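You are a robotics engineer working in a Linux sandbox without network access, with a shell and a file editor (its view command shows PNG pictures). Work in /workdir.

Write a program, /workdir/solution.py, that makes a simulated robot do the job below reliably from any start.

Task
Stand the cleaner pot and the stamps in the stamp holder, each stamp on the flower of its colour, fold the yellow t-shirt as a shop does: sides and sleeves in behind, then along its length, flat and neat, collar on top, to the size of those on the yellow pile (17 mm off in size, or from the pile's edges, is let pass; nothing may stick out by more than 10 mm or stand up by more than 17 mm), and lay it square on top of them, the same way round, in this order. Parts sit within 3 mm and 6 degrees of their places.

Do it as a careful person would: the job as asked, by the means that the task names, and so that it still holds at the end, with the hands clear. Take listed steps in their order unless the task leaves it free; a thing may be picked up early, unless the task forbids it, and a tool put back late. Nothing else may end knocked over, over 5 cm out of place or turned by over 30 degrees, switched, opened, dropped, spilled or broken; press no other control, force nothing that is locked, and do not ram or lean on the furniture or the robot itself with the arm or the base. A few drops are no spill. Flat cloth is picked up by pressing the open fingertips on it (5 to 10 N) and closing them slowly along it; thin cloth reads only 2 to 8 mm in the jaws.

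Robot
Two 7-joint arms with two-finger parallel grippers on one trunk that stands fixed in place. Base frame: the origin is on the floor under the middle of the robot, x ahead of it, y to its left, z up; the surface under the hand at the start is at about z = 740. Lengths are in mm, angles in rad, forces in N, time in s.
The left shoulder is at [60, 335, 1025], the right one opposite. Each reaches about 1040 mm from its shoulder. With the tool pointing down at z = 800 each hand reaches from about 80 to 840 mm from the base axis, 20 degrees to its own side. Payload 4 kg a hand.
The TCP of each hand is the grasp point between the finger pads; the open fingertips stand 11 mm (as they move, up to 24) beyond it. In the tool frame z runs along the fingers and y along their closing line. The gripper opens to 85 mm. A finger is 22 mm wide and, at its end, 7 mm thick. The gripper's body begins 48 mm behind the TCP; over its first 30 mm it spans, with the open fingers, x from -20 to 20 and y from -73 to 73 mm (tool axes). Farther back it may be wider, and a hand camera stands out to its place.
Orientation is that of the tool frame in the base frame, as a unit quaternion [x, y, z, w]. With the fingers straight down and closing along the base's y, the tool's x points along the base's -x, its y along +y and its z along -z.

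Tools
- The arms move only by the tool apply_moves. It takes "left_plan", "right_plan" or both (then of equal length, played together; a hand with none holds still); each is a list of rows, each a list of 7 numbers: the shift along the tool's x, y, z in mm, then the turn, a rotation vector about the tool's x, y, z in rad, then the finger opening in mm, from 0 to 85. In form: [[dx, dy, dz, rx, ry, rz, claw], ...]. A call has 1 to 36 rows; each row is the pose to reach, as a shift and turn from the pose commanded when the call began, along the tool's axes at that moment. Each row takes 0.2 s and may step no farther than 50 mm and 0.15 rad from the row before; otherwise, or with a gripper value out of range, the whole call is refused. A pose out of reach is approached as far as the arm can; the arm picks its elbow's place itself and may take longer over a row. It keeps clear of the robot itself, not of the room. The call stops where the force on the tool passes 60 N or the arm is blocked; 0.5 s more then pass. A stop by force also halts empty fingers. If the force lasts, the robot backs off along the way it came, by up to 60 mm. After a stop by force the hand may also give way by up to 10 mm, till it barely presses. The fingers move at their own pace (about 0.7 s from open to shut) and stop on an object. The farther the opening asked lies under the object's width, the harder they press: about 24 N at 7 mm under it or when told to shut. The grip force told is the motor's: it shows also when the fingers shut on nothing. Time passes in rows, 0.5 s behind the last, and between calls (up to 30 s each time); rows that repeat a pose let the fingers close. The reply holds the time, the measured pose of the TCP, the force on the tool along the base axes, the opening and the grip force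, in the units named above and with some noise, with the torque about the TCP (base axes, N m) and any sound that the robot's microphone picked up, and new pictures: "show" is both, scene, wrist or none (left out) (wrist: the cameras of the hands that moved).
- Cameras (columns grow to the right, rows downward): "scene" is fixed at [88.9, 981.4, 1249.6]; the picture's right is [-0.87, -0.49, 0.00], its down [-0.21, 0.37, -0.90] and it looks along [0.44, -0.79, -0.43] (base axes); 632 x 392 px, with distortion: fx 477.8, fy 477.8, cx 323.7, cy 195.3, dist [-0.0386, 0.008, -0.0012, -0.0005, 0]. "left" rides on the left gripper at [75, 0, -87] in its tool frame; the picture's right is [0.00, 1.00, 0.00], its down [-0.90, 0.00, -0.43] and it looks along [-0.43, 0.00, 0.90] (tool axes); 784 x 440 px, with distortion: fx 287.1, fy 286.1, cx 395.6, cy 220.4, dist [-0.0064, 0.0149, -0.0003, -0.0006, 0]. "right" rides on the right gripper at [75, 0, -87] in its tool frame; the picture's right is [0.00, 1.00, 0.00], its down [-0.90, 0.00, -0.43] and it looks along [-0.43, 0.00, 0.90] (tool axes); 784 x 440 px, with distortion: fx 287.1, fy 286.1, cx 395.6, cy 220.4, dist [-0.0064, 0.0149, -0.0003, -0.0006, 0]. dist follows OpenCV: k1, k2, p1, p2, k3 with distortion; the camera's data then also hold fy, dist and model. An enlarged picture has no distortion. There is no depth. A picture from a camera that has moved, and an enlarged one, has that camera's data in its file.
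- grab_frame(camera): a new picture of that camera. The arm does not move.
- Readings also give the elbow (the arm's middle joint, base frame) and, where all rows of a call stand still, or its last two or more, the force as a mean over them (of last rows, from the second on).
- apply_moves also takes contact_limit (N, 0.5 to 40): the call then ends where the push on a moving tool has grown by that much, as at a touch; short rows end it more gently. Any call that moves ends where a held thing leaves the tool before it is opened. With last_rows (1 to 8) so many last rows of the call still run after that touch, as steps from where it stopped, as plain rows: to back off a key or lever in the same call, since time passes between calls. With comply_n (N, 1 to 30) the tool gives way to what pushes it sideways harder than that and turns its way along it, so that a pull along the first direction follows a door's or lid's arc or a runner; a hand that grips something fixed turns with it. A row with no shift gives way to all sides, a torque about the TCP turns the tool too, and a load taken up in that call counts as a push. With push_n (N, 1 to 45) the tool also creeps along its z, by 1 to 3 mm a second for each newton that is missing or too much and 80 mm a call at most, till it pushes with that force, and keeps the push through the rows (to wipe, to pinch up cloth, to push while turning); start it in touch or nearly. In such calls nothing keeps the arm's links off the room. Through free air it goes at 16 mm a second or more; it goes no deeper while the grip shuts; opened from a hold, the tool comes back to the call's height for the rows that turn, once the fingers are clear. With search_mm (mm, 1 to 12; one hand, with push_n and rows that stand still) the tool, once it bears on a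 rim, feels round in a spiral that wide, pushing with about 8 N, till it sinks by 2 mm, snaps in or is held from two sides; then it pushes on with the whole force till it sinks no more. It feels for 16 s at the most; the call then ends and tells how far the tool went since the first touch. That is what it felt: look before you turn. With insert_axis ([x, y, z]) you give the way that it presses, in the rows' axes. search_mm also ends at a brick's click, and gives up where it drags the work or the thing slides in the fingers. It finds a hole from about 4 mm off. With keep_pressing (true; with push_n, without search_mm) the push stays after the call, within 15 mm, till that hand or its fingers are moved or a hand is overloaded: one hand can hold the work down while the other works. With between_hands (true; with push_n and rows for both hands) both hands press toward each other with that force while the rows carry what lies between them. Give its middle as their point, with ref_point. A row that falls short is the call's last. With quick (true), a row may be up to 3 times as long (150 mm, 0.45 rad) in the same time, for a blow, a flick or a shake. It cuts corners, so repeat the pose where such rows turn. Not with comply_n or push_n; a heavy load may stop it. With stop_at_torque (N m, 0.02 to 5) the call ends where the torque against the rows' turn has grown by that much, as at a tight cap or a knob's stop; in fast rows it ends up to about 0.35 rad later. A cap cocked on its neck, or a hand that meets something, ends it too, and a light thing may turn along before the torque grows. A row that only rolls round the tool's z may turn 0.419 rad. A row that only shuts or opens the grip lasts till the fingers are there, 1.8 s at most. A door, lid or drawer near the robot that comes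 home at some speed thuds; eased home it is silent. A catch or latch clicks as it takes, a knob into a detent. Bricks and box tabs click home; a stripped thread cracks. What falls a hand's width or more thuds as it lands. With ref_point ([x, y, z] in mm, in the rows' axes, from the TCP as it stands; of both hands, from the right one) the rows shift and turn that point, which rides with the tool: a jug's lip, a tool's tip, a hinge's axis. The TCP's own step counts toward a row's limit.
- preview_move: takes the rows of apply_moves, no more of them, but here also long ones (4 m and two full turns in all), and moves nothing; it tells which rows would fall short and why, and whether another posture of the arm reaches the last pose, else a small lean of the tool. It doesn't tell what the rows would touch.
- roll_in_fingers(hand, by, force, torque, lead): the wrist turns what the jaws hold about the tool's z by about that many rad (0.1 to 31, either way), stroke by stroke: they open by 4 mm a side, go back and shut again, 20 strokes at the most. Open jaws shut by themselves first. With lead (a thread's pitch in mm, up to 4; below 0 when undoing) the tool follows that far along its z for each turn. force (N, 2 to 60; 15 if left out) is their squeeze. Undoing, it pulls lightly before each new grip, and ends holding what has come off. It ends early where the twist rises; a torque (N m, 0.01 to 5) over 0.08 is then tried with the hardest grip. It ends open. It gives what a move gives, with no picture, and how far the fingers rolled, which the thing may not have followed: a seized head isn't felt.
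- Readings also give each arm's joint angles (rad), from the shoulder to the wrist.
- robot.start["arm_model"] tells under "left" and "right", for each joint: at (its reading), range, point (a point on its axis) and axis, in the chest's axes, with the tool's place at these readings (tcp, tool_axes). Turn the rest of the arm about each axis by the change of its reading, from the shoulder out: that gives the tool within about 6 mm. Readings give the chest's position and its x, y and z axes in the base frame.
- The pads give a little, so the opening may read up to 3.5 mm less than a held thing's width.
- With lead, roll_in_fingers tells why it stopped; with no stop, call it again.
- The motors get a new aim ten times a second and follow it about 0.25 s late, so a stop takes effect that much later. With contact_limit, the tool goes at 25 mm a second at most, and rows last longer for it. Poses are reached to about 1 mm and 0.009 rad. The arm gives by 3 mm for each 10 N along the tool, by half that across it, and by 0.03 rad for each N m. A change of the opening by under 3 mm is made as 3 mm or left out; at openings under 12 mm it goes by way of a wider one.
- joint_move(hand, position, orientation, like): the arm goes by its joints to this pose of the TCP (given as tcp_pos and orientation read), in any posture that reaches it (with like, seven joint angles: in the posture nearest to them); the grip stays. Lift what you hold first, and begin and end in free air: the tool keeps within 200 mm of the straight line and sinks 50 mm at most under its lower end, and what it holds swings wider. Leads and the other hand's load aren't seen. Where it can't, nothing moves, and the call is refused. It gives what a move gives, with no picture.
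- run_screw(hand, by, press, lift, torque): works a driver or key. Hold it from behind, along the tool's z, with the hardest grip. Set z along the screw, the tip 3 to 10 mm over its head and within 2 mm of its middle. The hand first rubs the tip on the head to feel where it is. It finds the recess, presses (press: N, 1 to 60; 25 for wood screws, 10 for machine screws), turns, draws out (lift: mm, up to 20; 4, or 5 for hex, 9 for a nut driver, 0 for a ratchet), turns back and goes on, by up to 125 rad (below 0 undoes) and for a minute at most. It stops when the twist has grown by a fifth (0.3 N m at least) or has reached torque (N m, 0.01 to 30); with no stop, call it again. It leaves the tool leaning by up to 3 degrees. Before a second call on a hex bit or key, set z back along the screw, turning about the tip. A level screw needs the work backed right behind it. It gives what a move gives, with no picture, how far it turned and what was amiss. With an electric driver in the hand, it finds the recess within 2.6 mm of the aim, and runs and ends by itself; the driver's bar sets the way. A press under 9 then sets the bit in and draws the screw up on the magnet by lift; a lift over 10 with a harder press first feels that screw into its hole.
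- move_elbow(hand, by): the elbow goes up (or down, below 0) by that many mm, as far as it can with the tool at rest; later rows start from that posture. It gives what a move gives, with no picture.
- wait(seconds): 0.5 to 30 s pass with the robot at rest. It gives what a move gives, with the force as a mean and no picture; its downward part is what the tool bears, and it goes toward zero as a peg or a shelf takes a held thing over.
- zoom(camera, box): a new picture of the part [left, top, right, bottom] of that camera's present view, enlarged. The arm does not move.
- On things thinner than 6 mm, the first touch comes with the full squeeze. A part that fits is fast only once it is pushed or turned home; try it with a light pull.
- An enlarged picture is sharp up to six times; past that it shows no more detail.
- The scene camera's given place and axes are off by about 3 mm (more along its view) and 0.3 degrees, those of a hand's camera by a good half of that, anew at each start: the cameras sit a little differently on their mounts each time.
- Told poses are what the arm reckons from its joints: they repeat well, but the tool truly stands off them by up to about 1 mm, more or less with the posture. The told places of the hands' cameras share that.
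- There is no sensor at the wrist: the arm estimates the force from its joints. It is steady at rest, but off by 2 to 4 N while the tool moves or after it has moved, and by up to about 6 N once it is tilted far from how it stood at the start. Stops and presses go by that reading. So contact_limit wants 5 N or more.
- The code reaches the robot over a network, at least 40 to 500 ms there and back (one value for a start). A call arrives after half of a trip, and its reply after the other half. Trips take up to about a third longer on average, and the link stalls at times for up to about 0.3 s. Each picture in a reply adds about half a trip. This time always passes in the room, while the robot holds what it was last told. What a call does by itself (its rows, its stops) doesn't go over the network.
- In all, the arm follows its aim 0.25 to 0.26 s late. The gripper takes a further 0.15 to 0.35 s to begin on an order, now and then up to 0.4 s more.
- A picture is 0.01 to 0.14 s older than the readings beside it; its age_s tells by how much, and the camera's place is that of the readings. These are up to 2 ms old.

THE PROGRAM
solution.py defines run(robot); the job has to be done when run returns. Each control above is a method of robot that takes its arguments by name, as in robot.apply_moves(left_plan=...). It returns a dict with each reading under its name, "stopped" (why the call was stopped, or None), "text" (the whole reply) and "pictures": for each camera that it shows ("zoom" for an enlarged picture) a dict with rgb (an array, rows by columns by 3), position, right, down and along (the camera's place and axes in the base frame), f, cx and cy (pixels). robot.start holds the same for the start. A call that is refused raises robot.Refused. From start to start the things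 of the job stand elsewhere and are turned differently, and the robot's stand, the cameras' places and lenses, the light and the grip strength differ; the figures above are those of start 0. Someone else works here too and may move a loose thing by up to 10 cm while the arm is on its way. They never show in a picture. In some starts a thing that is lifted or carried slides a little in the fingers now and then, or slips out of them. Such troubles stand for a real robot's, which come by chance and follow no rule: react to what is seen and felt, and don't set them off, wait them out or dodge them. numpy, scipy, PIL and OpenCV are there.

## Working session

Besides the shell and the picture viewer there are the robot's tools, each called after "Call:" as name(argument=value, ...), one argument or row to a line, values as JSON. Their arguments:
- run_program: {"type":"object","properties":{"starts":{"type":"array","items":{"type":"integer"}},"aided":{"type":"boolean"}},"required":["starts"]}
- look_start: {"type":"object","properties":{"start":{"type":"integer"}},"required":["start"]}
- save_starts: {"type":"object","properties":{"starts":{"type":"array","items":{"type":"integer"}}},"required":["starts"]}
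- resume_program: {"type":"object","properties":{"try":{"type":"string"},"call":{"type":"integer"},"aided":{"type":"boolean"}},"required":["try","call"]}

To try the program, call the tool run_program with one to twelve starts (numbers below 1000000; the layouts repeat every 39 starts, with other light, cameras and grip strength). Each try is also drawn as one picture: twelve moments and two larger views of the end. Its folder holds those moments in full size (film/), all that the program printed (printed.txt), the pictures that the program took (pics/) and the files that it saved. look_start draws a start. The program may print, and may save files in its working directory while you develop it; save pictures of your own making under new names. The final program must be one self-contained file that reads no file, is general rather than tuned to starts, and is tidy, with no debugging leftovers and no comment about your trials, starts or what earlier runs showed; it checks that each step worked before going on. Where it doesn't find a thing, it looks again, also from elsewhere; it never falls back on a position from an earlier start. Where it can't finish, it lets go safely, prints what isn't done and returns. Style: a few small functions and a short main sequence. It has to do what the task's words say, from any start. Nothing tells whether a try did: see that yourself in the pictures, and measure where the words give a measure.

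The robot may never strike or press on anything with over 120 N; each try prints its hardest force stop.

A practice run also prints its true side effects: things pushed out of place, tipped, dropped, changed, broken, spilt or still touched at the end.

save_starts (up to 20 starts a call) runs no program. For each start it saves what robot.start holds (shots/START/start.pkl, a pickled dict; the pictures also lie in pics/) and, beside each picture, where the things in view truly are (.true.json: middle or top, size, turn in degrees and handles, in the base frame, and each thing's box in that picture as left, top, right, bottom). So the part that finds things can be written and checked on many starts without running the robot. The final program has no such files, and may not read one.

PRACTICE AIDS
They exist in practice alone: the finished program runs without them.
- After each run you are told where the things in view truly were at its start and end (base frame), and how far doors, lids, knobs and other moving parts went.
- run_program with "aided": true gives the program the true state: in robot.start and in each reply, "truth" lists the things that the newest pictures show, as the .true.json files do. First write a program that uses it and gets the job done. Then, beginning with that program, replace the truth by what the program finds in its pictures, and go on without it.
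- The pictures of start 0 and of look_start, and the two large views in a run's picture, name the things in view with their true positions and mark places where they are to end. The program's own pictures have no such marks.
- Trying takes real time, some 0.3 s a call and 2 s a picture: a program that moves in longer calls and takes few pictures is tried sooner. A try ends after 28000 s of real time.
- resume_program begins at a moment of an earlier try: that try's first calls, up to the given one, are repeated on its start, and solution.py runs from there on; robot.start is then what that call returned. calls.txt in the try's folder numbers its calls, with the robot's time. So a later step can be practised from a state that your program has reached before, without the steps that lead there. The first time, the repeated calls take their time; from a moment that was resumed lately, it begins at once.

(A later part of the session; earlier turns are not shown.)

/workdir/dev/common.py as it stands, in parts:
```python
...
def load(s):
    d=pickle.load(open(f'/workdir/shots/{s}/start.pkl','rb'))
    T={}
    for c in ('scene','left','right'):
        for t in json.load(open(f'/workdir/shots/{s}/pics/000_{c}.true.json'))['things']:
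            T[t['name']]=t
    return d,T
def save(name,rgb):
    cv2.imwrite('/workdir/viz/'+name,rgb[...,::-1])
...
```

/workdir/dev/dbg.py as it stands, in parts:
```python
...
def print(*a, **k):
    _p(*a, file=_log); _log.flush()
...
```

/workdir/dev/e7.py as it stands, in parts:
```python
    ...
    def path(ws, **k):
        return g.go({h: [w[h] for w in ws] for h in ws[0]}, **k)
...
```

View /workdir/viz/s.png

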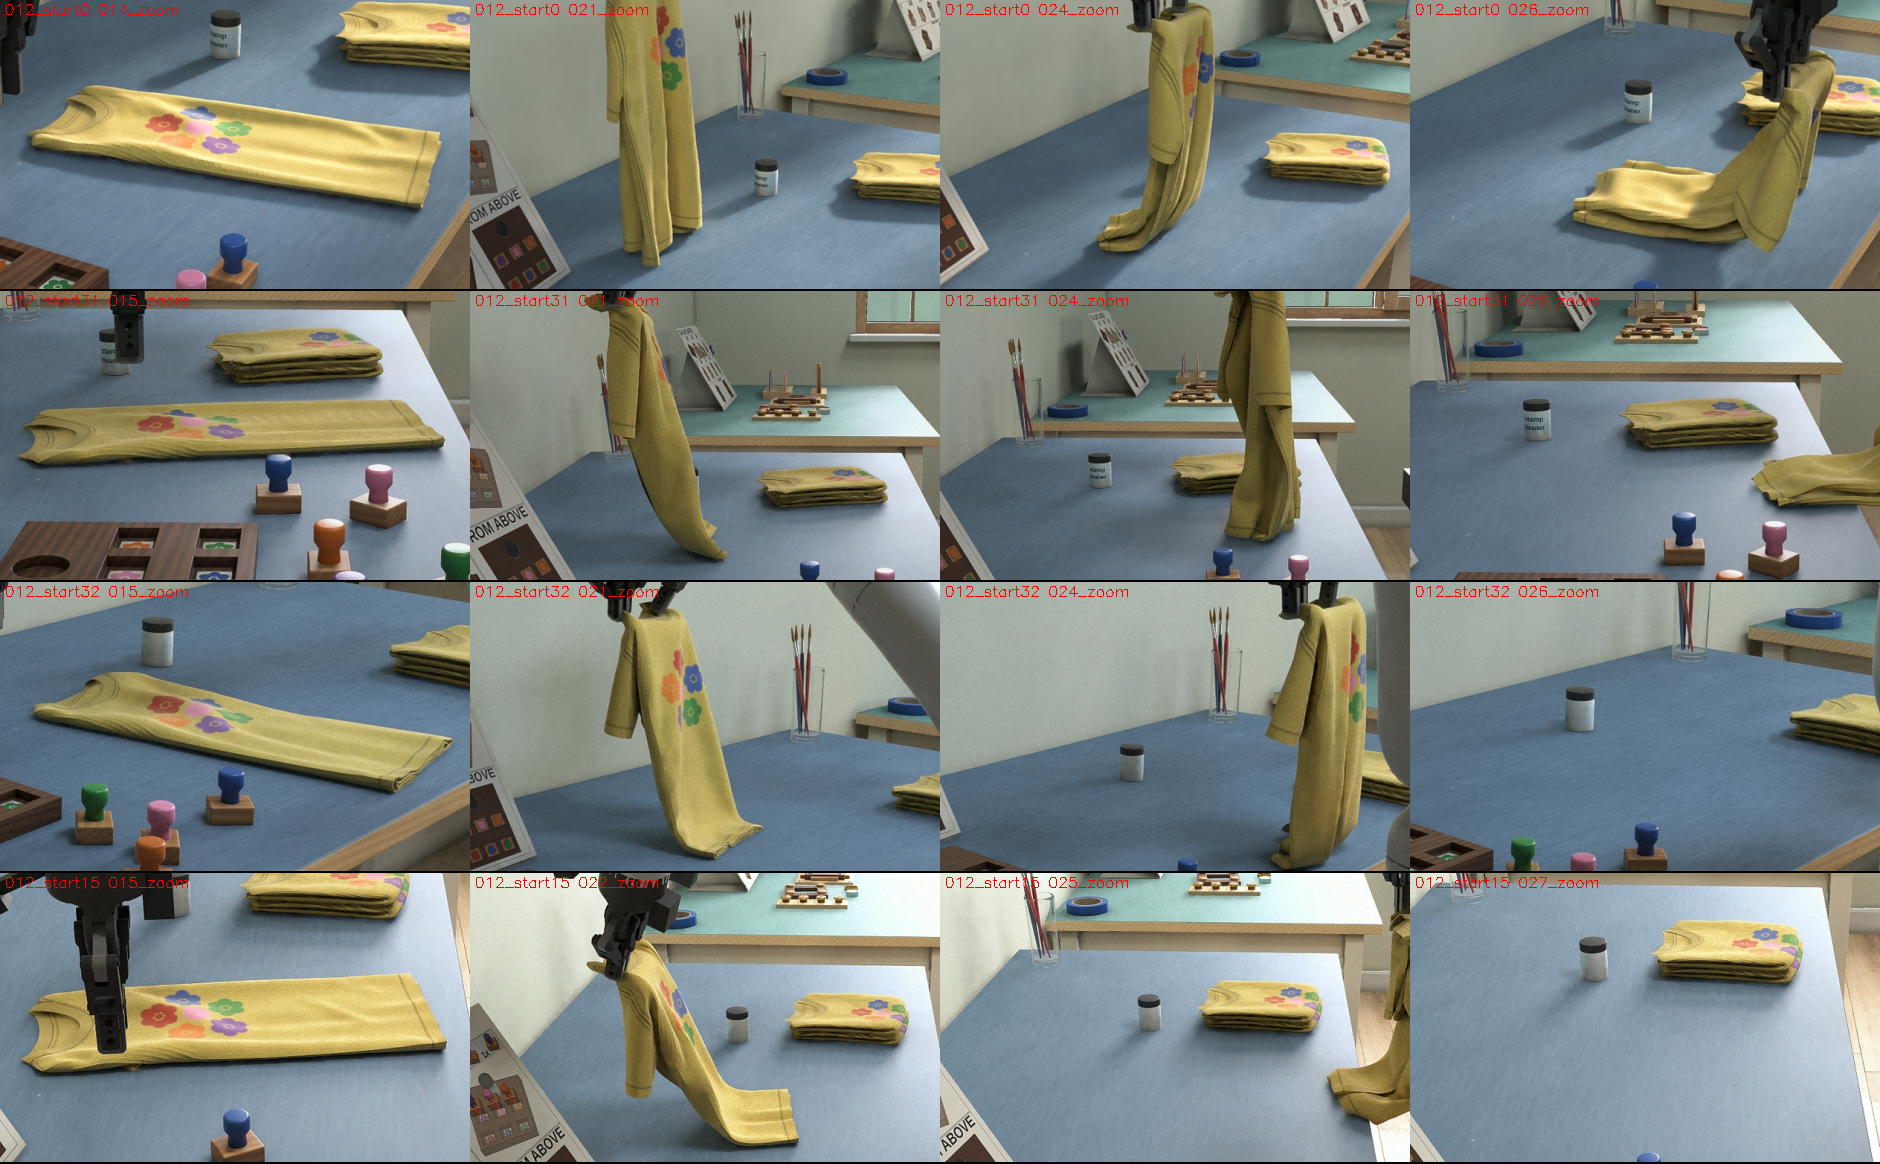

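```bash
cd /workdir
python3 - <<'EOF'
import sys,glob; sys.path.insert(0,'dev')
from common import *
d,T=load(0); print(T['red fabric stamp'],T['stamp holder'],T['cleaner pot'])
a=d['pictures']['left']['rgb']
d2,T2=load(20); b=d2['pictures']['left']['rgb']
save('s.png',cv2.resize(np.vstack([a,b]),None,fx=1.4,fy=1.4,interpolation=cv2.INTER_CUBIC))
EOF
```

```text
{'name': 'red fabric stamp', 'centre': [400.0, 541.0, 764.0], 'size': [40.0, 32.0, 48.0], 'yaw': -64.0, 'tilt': 0, 'foot_top_z': [740.0, 788.0]} {'name': 'stamp holder', 'centre': [621.0, 400.0, 751.0], 'size': [184.0, 190.0, 22.0], 'yaw': -90.0, 'tilt': 0, 'foot_top_z': [740.0, 762.0], 'box': [578, 258, 761, 367]} {'name': 'cleaner pot', 'centre': [707.0, -271.0, 769.0], 'size': [41.0, 41.0, 58.0], 'yaw': 169.0, 'tilt': 0, 'foot_top_z': [740.0, 798.0]}
```

View /workdir/viz/s.png

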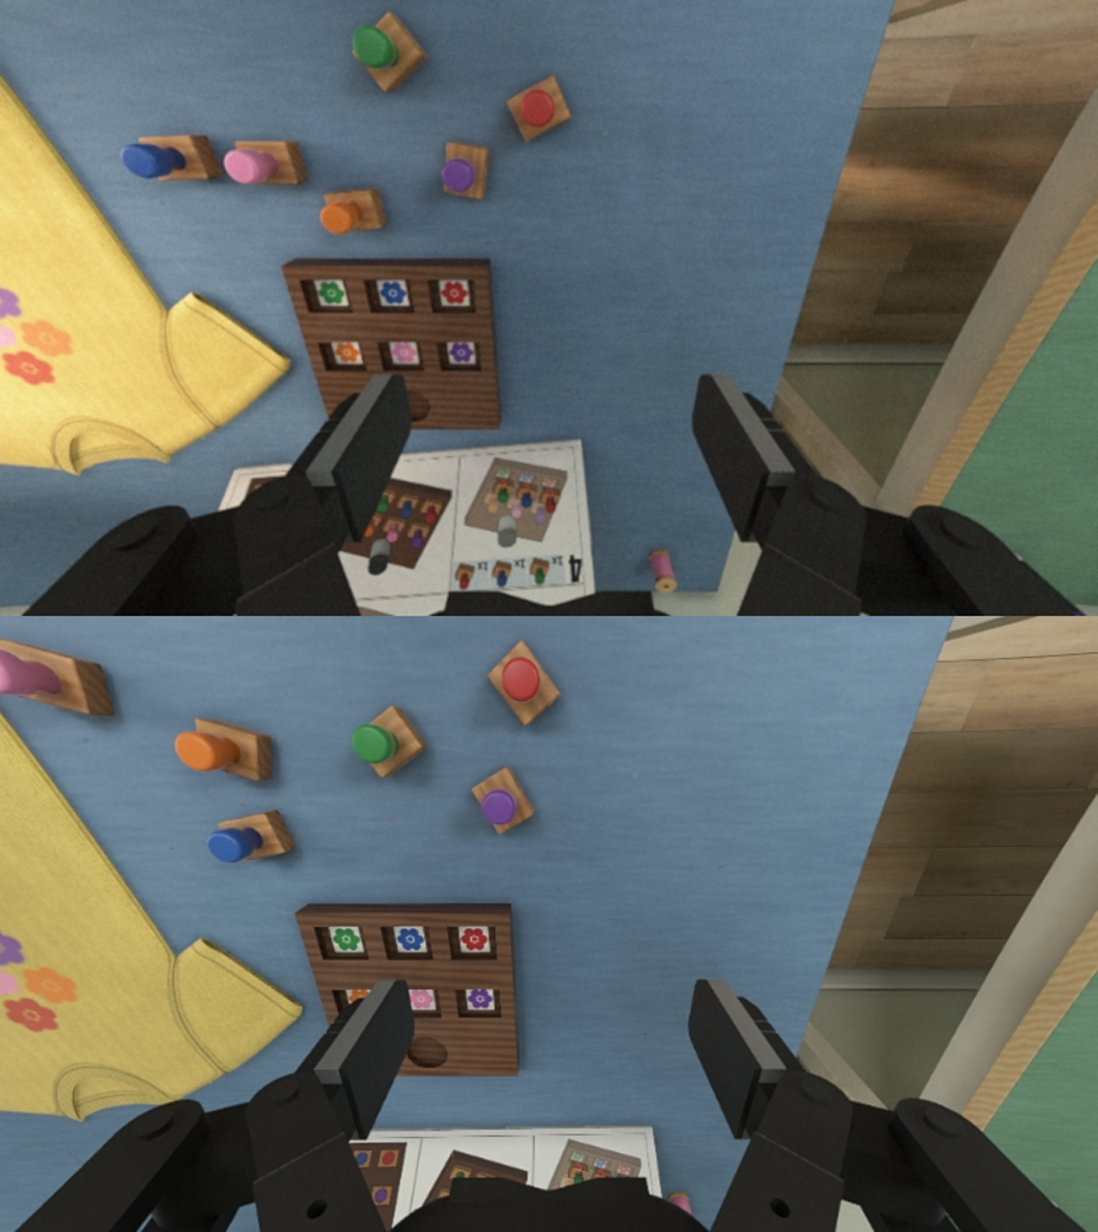

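```bash
cd /workdir; cat dev/lib.py; cat dev/dbg.py; nproc; free -g
```

```text
import cv2
import numpy as np
from scipy.optimize import least_squares
from scipy.spatial.transform import Rotation

HANDS = ("left", "right")
Z = np.array([0.0, 0.0, 1.0])
DOWN = Rotation.from_quat([0, 1, 0, 0])
FINGER, WRIST = 24.0, 309.0
UPPER_ARM, FOREARM = 420.8, 314.3


def heading(angle):
    return np.array([np.cos(np.radians(angle)), np.sin(np.radians(angle)), 0.0])


def bearing(v):
    return np.degrees(np.arctan2(v[1], v[0]))


def wrap(angle, period=360):
    return (angle + period / 2) % period - period / 2


def ease(t):
    t = np.clip(t, 0, 1)
    return t * t * (3 - 2 * t)


def steps(n):
    return np.arange(1, n + 1) / n


def pose(tip, yaw, claw, tilt=(0, 0)):
    """Fingertip place, tilt (the way the fingers point off the vertical, degrees), yaw (0: camera at -x) and opening."""
    return np.r_[tip, tilt[0], tilt[1], yaw, claw].astype(float)


def turn_of(p):
    return Rotation.from_rotvec(np.radians([p[4], -p[3], 0])) * Rotation.from_euler("z", p[5], degrees=True) * DOWN


def axis_of(p):
    angle = np.radians(np.hypot(p[3], p[4]))
    return np.r_[np.radians(p[3:5]) * np.sinc(angle / np.pi), -np.cos(angle)]


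def tcp_of(p):
    return p[:3] - FINGER * axis_of(p)


class Arm:
    def __init__(self, start, hand):
        m = start["arm_model"][hand]
        self.hand, self.side = hand, 1 if hand == "left" else -1
        self.at, self.limit = np.array(m["at"]), np.array(m["range"])
        self.point, self.axis = np.array(m["point"]) + start["chest position"], np.array(m["axis"])
        self.tcp, self.axes = np.array(m["tcp"]) + start["chest position"], np.array(m["tool_axes"]).T
        self.shoulder = self.point[1]

    def forward(self, q):
        turns = Rotation.from_rotvec(self.axis * (q - self.at)[:, None]).as_matrix()
        r, t, joints = np.eye(3), np.zeros(3), []
        for turn, p in zip(turns, self.point):
            joints.append(r @ p + t)
            t = t + r @ (p - turn @ p)
            r = r @ turn
        return r @ self.tcp + t, r @ self.axes, np.array(joints)

    def wrist(self, p):
        return p[:3] - (WRIST + FINGER) * axis_of(p)

    def middle_yaw(self, p):
        return bearing(self.wrist(p) - self.shoulder) + 180

    def posture(self, p, swivel=15.0):
        """Joint angles for a pose, with the elbow up and a little outward."""
        want = turn_of(p).as_matrix()
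        along = self.wrist(p) - self.shoulder
        out = heading(bearing(along) + 90 * self.side)
        up = np.cross(along / np.linalg.norm(along), out) * self.side
        normal = out * np.cos(np.radians(swivel)) - up * np.sin(np.radians(swivel))

        def miss(q):
            tcp, axes, joints = self.forward(q)
            return np.r_[tcp - tcp_of(p), 200 * (axes - want).ravel(), 0.03 * (joints[3] - joints[1]) @ normal]
        low, high = self.limit[:, 0] + 0.06, self.limit[:, 1] - 0.06
        low[3] = 0.25
        roll = -self.side * np.radians(wrap(p[5] - self.middle_yaw(p)))
        seed = np.clip([-np.radians(bearing(along)) * self.side, 0.7, 0, 1.2, 0, 1.2, roll], low + 0.01, high - 0.01)
        return least_squares(miss, seed, bounds=(low, high), max_nfev=40).x

    def strain(self, p):
        """How far a pose lies outside the arm's comfortable range; not above 0 within it."""
        along, axis = self.wrist(p) - self.shoulder, axis_of(p)
        d, out = np.linalg.norm(along), heading(bearing(along))
        slope = np.arccos(np.clip((d * d + FOREARM ** 2 - UPPER_ARM ** 2) / (2 * d * FOREARM), -1, 1)) - np.arcsin(along[2] / d)
        bend = np.arccos(np.clip((out * np.cos(slope) - Z * np.sin(slope)) @ axis, -1, 1))
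        pitch = np.arctan2(-axis[2], axis @ out) - slope
        return max(d - 715, 275 - d, 300 * (bend - 1.9), 300 * (0.2 - pitch))

    def eased(self, p, way=None):
        """The pose with the least extra tilt (along way, else along the arm) that the arm reaches well."""
        way = heading(bearing(p[:3] - self.shoulder)) if way is None else way
        tilts = sorted(np.arange(-60, 61, 1.0), key=abs)
        best, least = p, np.inf
        for tilt in tilts:
            q = p + np.r_[0, 0, 0, tilt * way[:2], 0, 0]
            strain = self.strain(q)
            if strain <= 0:
                return q
            if strain < least:
                best, least = q, strain
        return best


class Rig:
    def __init__(self, robot, start=None):
        self.robot, self.read = robot, dict(robot.start)
        self.arms = {h: Arm(start or robot.start, h) for h in HANDS}
        self.claw = {h: float(np.clip(self.read[h + "_width"], 0, 85)) for h in HANDS}

    def take(self, reply):
        self.read.update(reply)
        return reply

    def width(self, hand):
        return self.read[hand + "_width"]

    def force(self, hand):
        return np.array(self.read[hand + "_ft_force"])

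    def at(self, hand):
        turn = Rotation.from_quat(self.read[hand + "_orientation"])
        z, arm = turn.apply(Z), self.arms[hand]
        tilt = heading(bearing(z)) * np.degrees(np.arccos(np.clip(-z[2], -1, 1)))
        x = (Rotation.from_rotvec(np.radians([-tilt[1], tilt[0], 0])) * turn).apply([-1, 0, 0])
        p = pose(self.read[hand + "_tcp_pos"] + FINGER * z, bearing(x), self.claw[hand], tilt)
        near = arm.middle_yaw(p) - arm.side * np.degrees(self.read[hand + "_joint angles"][6])
        p[5] = near + wrap(p[5] - near)
        return p

    def rows(self, hand, poses):
        back = Rotation.from_quat(self.read[hand + "_orientation"]).inv()
        return [np.r_[back.apply(tcp_of(p) - self.read[hand + "_tcp_pos"]), (back * turn_of(p)).as_rotvec(), p[6]].tolist() for p in poses]

    def go(self, ways, step=46.0, **options):
        """Takes the hands through their lists of poses, together. False if they were stopped or fell short."""
        ways = {h: np.atleast_2d(w) for h, w in ways.items()}
        tracks = {h: [self.at(h)] for h in ways}
        for i in range(max(map(len, ways.values()))):
            legs = {h: (tracks[h][-1], w[min(i, len(w) - 1)]) for h, w in ways.items()}
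            n = max(max(np.linalg.norm(tcp_of(b) - tcp_of(a)) / step, np.linalg.norm((b - a)[3:6]) / 7.5) for a, b in legs.values())
            for h, (a, b) in legs.items():
                tracks[h] += [np.r_[(a + (b - a) * t)[:6], b[6]] for t in steps(max(1, int(np.ceil(n))))]
        for i in range(1, len(next(iter(tracks.values()))), 36):
            reply = self.take(self.robot.apply_moves(**{h + "_plan": self.rows(h, t[i:i + 36]) for h, t in tracks.items()}, **options))
            self.claw.update({h: t[i:i + 36][-1][6] for h, t in tracks.items()})
            if reply["stopped"] or "out of reach" in reply["text"]:
                note(reply)
                return False
        return True

    def jump(self, hand, p):
        self.take(self.robot.joint_move(hand=hand, position=tcp_of(p).tolist(), orientation=turn_of(p).as_quat().tolist(),
                                        like=self.arms[hand].posture(p).tolist()))


def project(cam, pts):
    d = np.asarray(pts, float) - cam["position"]
    z = np.maximum(d @ cam["along"], 1e-3)
    x, y = d @ cam["right"] / z, d @ cam["down"] / z
    k1, k2, p1, p2, k3 = cam.get("dist", np.zeros(5))
    r2 = np.minimum(x * x + y * y, 4.0)
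    s = 1 + r2 * (k1 + r2 * (k2 + r2 * k3))
    return np.stack([cam["cx"] + cam["f"] * (x * s + 2 * p1 * x * y + p2 * (r2 + 2 * x * x)),
                     cam["cy"] + cam.get("fy", cam["f"]) * (y * s + p1 * (r2 + 2 * y * y) + 2 * p2 * x * y)], -1)

import time
T0 = time.time()
np.set_printoptions(precision=1, suppress=True, linewidth=200)
_p = print
_log = open('log.txt', 'w')
def print(*a, **k):
    _p(*a, file=_log); _log.flush()
def note(reply):
    print('  !!', reply['stopped'], [l[:260] for l in reply['text'].split('\n') if 'out of reach' in l])
def snap(g, c, r=300):
    if not hasattr(g, 'scene'): g.scene = g.robot.start["pictures"].get("scene") or g.robot.grab_frame(camera="scene")["pictures"]["scene"]
    cam = g.scene
    m = project(cam, c); k = r * cam["f"] / np.linalg.norm(np.asarray(c) - cam["position"])
    h, w = cam["rgb"].shape[:2]
    box = [int(max(0, m[0] - k)), int(max(0, m[1] - k * .62)), int(min(w, m[0] + k)), int(min(h, m[1] + k * .62))]
    return g.robot.zoom(camera="scene", box=box)
def say(g, tag):
    print(f"{tag} t={g.read['time']} real={time.time()-T0:.0f}", *(f"{h[0]}: {g.at(h)[:6]} f{g.force(h)[2]} w{g.width(h)} q{np.array(g.read[h+'_joint angles'])[[2,4,5,6]]}" for h in HANDS))
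def shirt_truth(rep):
    t = [t for t in rep.get("truth", []) if t["name"] == "yellow t-shirt"]
    return t[0] if t else None
def st(rep, tag):
    t = shirt_truth(rep)
    if t:
        c = np.array(t['corners'])[:, :2]
        print(tag, 'top', t['top_z'], 'sides', np.linalg.norm(c - np.roll(c, 1, 0), axis=1), 'c', t['corners'], 'own', t['own_corners'], 'neck', t.get('neck'))
    return t

def up(p, dz, claw=None):
    q = p + np.r_[0, 0, dz, 0, 0, 0, 0]
    if claw is not None: q[6] = claw
    return q
def counter():
    try:
        n = int(open('/workdir/dev/var.txt').read()); open('/workdir/dev/var.txt', 'w').write(str(n + 1)); return n
    except Exception as e:
        _p('no counter', repr(e)[:80]); return 0
2
               total        used        free      shared  buff/cache   available
Mem:               3           0           3           0           0           3
Swap:              0           0           0
```

```bash
cd /workdir; cat dev/e5.py; cat dev/common.py; cat dev/mock.py; cat dev/sheet.py
```

```text
KEY = {(481,552):0,(477,474):7,(455,396):8,(478,406):31,(476,409):32,(483,480):10,(487,394):29,(556,505):22,(472,436):9,(500,545):38}
VAR = {0:('collar',170,1,36,7,0),7:('collar',80,1,36,7,1),8:('hem',170,1,36,7,0),31:('hem',80,1,36,7,1),32:('collar',120,1,60,10,0),10:('hem',120,1,60,10,0),
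       29:('collar',120,2,36,7,0),22:('hem',120,2,36,7,0),9:('collar',170,1,24,12,0),38:('hem',170,1,24,12,0)}

def up(p, dz, claw=None):
    q = p + np.r_[0, 0, dz, 0, 0, 0, 0]
    if claw is not None: q[6] = claw
    return q

def pinch(g, tgt, force=7, direct=0, over=8):
    g.go({h: [up(p, 50), up(p, over + 12), up(p, over)] for h, p in tgt.items()})
    w = next(iter(tgt.values()))[6]
    cl = [w] * 5 + ([0, 0] if direct else [w * .72, max(12, w * .42), 0, 0])
    g.take(g.robot.apply_moves(**{h + '_plan': [[0, 0, 0, 0, 0, 0, float(c)] for c in cl] for h in tgt}, push_n=force))
    g.claw.update({h: 0 for h in tgt}); say(g, 'pinch')

def letgo(g, hands, w=18):
    at = {h: g.at(h) for h in hands}
    g.go({h: [np.r_[p[:3] - k * axis_of(p), p[3:6], w] for k in (0, 6, 25, 70)] for h, p in at.items()})

def view(g, c, tag, high=330, hand='right'):
    a = g.arms[hand]
    p = pose(np.r_[c[:2], c[2] + high - 130] - [22, 0, 0], 180, 85, (25, 0))
    g.go({hand: a.eased(p)})
    r = g.robot.grab_frame(camera=hand); say(g, tag)
    return r

def run(robot):
    g = Rig(robot); L, R = g.arms['left'], g.arms['right']
    k = min(KEY, key=lambda k: np.linalg.norm(np.array(k) - robot.start['left_tcp_pos'][:2])); var = VAR[KEY[k]]
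    print('var', KEY[k], var)
    over, H, hands, cw, cf, direct = var
    tr = shirt_truth(robot.start); xs, ys = tr['centre'][:2]
    c = np.array(tr['own_corners']); o = (c[0] + c[1]) / 2; o[2] = 740
    a0 = bearing(c[0] - c[1]) - 90; U, V = heading(a0), heading(a0 + 90)
    S = lambda a, b, z=0: o + a * U + b * V + z * Z
    g.jump('right', R.eased(pose([xs - 100, ys - 370, 980], 180, 85, (25, 0))))
    pile = max((t for t in robot.grab_frame(camera='right')['truth'] if 'folded' in t['name']), key=lambda t: t['centre'][2]); print(pile)
    pc = np.r_[pile['centre'][:2], 778]; pa = pile['yaw'] + 90
    P = lambda a, b, z=0: pc + a * heading(pa) + b * heading(pa + 90) + z * Z
    far, near = L.eased(pose(S(398, 92), a0 + 180, 28), U), R.eased(pose(S(22, 92), a0 + 180, 28), U)
    g.jump('left', L.eased(up(far, 120)))
    pinch(g, dict(left=far, right=near), direct=direct)
    def both(w, z, t, u=(398, 22), w2=None, z2=None):
        return dict(left=L.eased(pose(S(u[0], w, z), a0 + 180, 0, t * V + far[3:6] * [1, 1, 0])), right=R.eased(pose(S(u[1], w if w2 is None else w2, z if z2 is None else z2), a0 + 180, 0, t * V)))
    def path(ws, **k):
        return g.go({h: [w[h] for w in ws] for h in ws[0]}, **k)
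    ws = [both(92 + 168 * ease((t - .1) / .8), 4 + 356 * ease(t * .9 + .1), 35 * ease(t * 1.3)) for t in steps(14)]
    ws += [both(260, 360, 35)] * 2
    ws += [both(w, z, 35) for w, z in [(255, 348), (240, 335), (215, 320), (185, 300)]] + [both(185 - 290 * t, 300 - 284 * t, 35) for t in steps(12)] + [both(-125, 12, 35)]
    ok = path(ws); say(g, 'laid1')
    if not ok: return
    letgo(g, HANDS)
    g.go(dict(left=L.eased(pose(S(330, 330, 160), a0 + 180, 28)), right=R.eased(pose(S(190, -20, 240), a0 + 180, 85, 25 * U))))
    tr = st(robot.grab_frame(camera='right'), 'down')
    c = np.array(tr['own_corners']); loc = np.stack([(c - o) @ U, (c - o) @ V], 1); print(loc)
    hem, cuff = loc[1] + [20, -20], loc[2] + [-22, -32]
    we = loc[1, 1] - 65.5
    far, near = L.eased(pose(S(*cuff), a0 + 180, 28), U), R.eased(pose(S(*hem), a0 + 180, 28), U)
    pinch(g, dict(left=far, right=near), direct=direct)
    def arc(w0, w1, t, h, z1): return (w0 + w1) / 2 + (w0 - w1) / 2 * np.cos(np.pi * t), 3 + (z1 - 3) * t + h * np.sin(np.pi * t)
    ws = []
    for t in steps(14):
        a, b = (arc(w, 2 * we - w + 27, t, .8 * (w - we - 12), z1) for w, z1 in ((cuff[1], 18), (hem[1], 12)))
        ws.append(both(*a, 35 * ease(t * 1.3), (cuff[0], hem[0]), *b))
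    ok = path(ws); say(g, 'laid2')
    if not ok: return
    letgo(g, HANDS)
    g.go(dict(left=L.eased(pose(S(330, 300, 160), a0 + 230, 28)), right=R.eased(pose(S(190, -40, 220), a0 + 180, 85, 25 * U))))
    tr = st(robot.grab_frame(camera='right'), 'strip'); snap(g, S(220, -40), 260)
    c = np.array(tr['corners']); loc = np.stack([(c - o) @ U, (c - o) @ V], 1); print(loc)
    wc = loc[:, 1].mean(); u0 = np.sort(loc[:, 0])[:2].mean(); print('wc', wc, 'u0', u0)
    def two(u, z, t=0, claw=0, half=68):
        return dict(left=L.eased(pose(S(u0 + u, wc + half, z), a0 + 270, claw, t * U - 12 * V), None if claw == 0 else V), right=R.eased(pose(S(u0 + u, wc - half, z), a0 + 90, claw, t * U + 12 * V), None if claw == 0 else V))
    ua, ub, sg = (405, 27, 1) if over == 'collar' else (20, 384, -1)
    path([two(ua, 120, 0, 34)])
    pinch(g, two(ua, 0, 0, 34), over=18, direct=direct)
    ws = [two(*arc(ua, ub, t, H, 24), sg * 30 * ease(t * 1.5)) for t in steps(18)]
    ok = path(ws[:10]); snap(g, S(220, wc, 60), 260); ok = ok and path(ws[10:]); say(g, 'laid3')
    if not ok: return
    letgo(g, HANDS)
    um = 115 if over == 'collar' else 335
    g.go(dict(left=L.eased(pose(S(300, 280, 160), a0 + 270, 28)), right=R.eased(pose(S(um - 22, wc, 150), a0 + 180, 85, 25 * U))))
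    st(robot.grab_frame(camera='right'), 'packet'); snap(g, S(um, wc), 180)
    d = {36: 187, 60: 200, 24: 190}[cw]
    uf = 201 if over == 'collar' else 217
    up_ = uf - sg * d
    if hands == 2:
        path([two(up_, 120, 0, cw)])
        pinch(g, two(up_, 0, 0, cw), cf, over=28)
        ws = [two(uf - sg * d * np.cos(t * np.pi / 2), 10 + 215 * np.sin(t * np.pi / 2)) for t in steps(10)]
        path(ws + [two(235, 225)] * 2); snap(g, S(220, wc, 100), 220)
        path([two(235 - 180 * np.sin(t * np.pi / 2) ** 1.3, 16 + 180 * np.cos(t * np.pi / 2) ** 1.3, (-10 if over == 'collar' else 40) * ease(t * 2)) for t in steps(12)]); say(g, 'laid4')
        letgo(g, HANDS)
        g.go(dict(left=L.eased(pose(S(300, 280, 160), a0 + 270, 28)), right=R.eased(pose(S(100, wc, 150), a0 + 180, 85, 25 * U))))
        st(robot.grab_frame(camera='right'), 'end'); snap(g, S(120, wc), 180)
        return
    p0 = R.eased(pose(S(u0 + up_, wc), a0 + 270, cw), V)
    g.go(dict(right=up(p0, 110), left=L.eased(pose(S(300, 380, 200), a0 + 220, 28))))
    pinch(g, dict(right=p0), cf, over=28)
    ws = [R.eased(pose(S(u0 + uf - sg * d * np.cos(t * np.pi / 2), wc, 10 + 250 * np.sin(t * np.pi / 2)), a0 + 270, 0)) for t in steps(10)]
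    a, b = ws[-1], R.eased(pose(P(-112, 0, 222), pa + 90, 0))
    g.go(dict(right=ws + [R.eased(a + (b - a) * ease(t)) for t in steps(20)] + [b] * 2)); snap(g, P(-112, 0, 100), 220); say(g, 'hang')
    tl = 10 if over == 'collar' else -40
    g.go(dict(right=[R.eased(pose(P(-112 + (d - 12) * np.sin(t * np.pi / 2) ** 1.3, 0, 16 + (d - 5) * max(0, np.cos(t * np.pi / 2)) ** 1.3), pa + 90, 0, tl * ease(t * 2) * heading(pa))) for t in steps(12)])); say(g, 'laid4')
    letgo(g, ['right'])
    g.go(dict(right=R.eased(pose(P(-22, 0, 170), pa + 180, 85, 25 * heading(pa)))))
    r = robot.grab_frame(camera='right'); st(r, 'end'); snap(g, pc, 180); print([t for t in r['truth'] if 'folded' in t['name']])
import pickle, json, numpy as np, cv2
def load(s):
    d=pickle.load(open(f'/workdir/shots/{s}/start.pkl','rb'))
    T={}
    for c in ('scene','left','right'):
        for t in json.load(open(f'/workdir/shots/{s}/pics/000_{c}.true.json'))['things']:
            T[t['name']]=t
    return d,T
def save(name,rgb):
    cv2.imwrite('/workdir/viz/'+name,rgb[...,::-1])
def pic(path):
    p=json.load(open(path+'.json'))
    p={k:(np.array(v,float) if isinstance(v,list) else v) for k,v in p.items()}
    p['rgb']=cv2.imread(path+'.png')[...,::-1].copy()
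    return p
def project(p,X):
    d=np.asarray(X,float)-p['position']
    z=d@p['along']; x=d@p['right']/z; y=d@p['down']/z
    k1,k2,p1,p2,k3=p.get('dist',np.zeros(5)); r2=x*x+y*y
    s=1+r2*(k1+r2*(k2+r2*k3))
    return np.stack([p['cx']+p['f']*(x*s+2*p1*x*y+p2*(r2+2*x*x)),p['cy']+p.get('fy',p['f'])*(y*s+p1*(r2+2*y*y)+2*p2*x*y)],-1)
def ortho(p,c,ang,half,z,res=1.0,grid=50):
    a=np.radians(ang); u=np.array([np.cos(a),np.sin(a),0]); v=np.array([-np.sin(a),np.cos(a),0])
    U,V=np.meshgrid(np.arange(half[0],-half[0],-res),np.arange(half[1],-half[1],-res),indexing='ij')
    X=np.array([c[0],c[1],z])+U[...,None]*u+V[...,None]*v
    m=project(p,X).astype(np.float32)
    im=cv2.remap(p['rgb'],m[...,0],m[...,1],cv2.INTER_CUBIC)
    if grid:
        for k in range(-int(half[0]//grid),int(half[0]//grid)+1):
            r=int(round((half[0]-k*grid)/res)); 
            if r<im.shape[0]: im[r,::3]=(255,0,0) if k==0 else 0
            cv2.putText(im,str(k*grid),(0,r),0,.35,(255,255,255))
        for k in range(-int(half[1]//grid),int(half[1]//grid)+1):
            r=int(round((half[1]-k*grid)/res))
            if r<im.shape[1]: im[::3,r]=(255,0,0) if k==0 else 0
            cv2.putText(im,str(k*grid),(r,10),0,.35,(255,255,255))
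    return im
"""Kinematic dry run of solution.py (no cloth physics): catches exceptions and strained poses."""
import sys,os,pickle,json,numpy as np
sys.path.insert(0,'/workdir'); sys.path.insert(0,'/workdir/dev'); os.chdir('/tmp')
from scipy.spatial.transform import Rotation
import solution as sol
from common import load
class Mock:
    class Refused(Exception): pass
    def __init__(s,n):
        s.start,T=load(n); lay=json.load(open('/workdir/dev/layouts.json'))[str(n)]
        s.truth=list(T.values())+[dict(name='folded yellow t-shirt',centre=[lay[2],lay[3],771],yaw=-90)]
        s.start['truth']=s.truth; s.r=dict(s.start,stopped=None,text=''); s.arms={h:sol.Arm(s.start,h) for h in sol.HANDS}
    def set(s,h,p,R):
        s.r[h+'_tcp_pos']=list(p); s.r[h+'_orientation']=list(R.as_quat()); s.r[h+'_joint angles']=[0]*7
    def apply_moves(s,**k):
        for h in sol.HANDS:
            if h+'_plan' in k:
                rows=np.array(k[h+'_plan']); assert len(rows)<=36
                d=np.diff(np.vstack([np.zeros(7),rows]),axis=0); assert np.linalg.norm(d[:,:3],axis=1).max()<=50.01,d
                R=Rotation.from_quat(s.r[h+'_orientation']); p=np.array(s.r[h+'_tcp_pos'])
                for r in rows:
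                    z=(R*Rotation.from_rotvec(r[3:6])).apply([0,0,1.]); w=p+R.apply(r[:3])-309*z
                    D=np.linalg.norm(w-s.arms[h].shoulder)
                    if D>728 or D<255: print('wrist',h,round(D),np.round(p+R.apply(r[:3])))
                s.set(h,p+R.apply(rows[-1,:3]),R*Rotation.from_rotvec(rows[-1,3:6])); s.r[h+'_width']=max(4,rows[-1,6])
        s.r['time']+=.5+.2*len(rows); return dict(s.r)
    def joint_move(s,hand,position,orientation,like): s.set(hand,position,Rotation.from_quat(orientation)); return dict(s.r)
    def grab_frame(s,**k): return dict(s.r)
    zoom=grab_frame
for n in map(int,sys.argv[1:]): sol.run(Mock(n)); print(n,'ok')
import sys,glob,cv2,numpy as np,os
def sheet(files,out,cols=3,w=632):
    ims=[]
    for f in files:
        im=cv2.imread(f); h=int(w*.62)
        s=min(w/im.shape[1],h/im.shape[0]); im=cv2.resize(im,None,fx=s,fy=s,interpolation=cv2.INTER_AREA)
        c=np.zeros((h,w,3),np.uint8); c[:im.shape[0],:im.shape[1]]=im[:h,:w]
        cv2.putText(c,f.split('/')[-3][:12]+' '+os.path.basename(f)[:-4],(4,14),0,.5,(0,0,255),1); ims.append(c)
    while len(ims)%cols: ims.append(np.zeros_like(ims[0]))
    cv2.imwrite(out,np.vstack([np.hstack(ims[i:i+cols]) for i in range(0,len(ims),cols)]))
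if __name__=='__main__':
    run=sorted(glob.glob('/workdir/runs/*'))[-1] if sys.argv[1]=='last' else glob.glob('/workdir/runs/'+sys.argv[1]+'*')[0]
    pat=sys.argv[2] if len(sys.argv)>2 else ''
    fs=[f for f in sorted(glob.glob(run+'/pics/*.png')) if not os.path.basename(f).startswith('000') and any(p in os.path.basename(f) for p in pat.split(','))]
    if len(sys.argv)>3: fs=eval('fs['+sys.argv[3]+']')
    sheet(fs,'/workdir/viz/s.png',int(sys.argv[4]) if len(sys.argv)>4 else 3,int(sys.argv[5]) if len(sys.argv)>5 else 500)
    print(run,len(fs))
```

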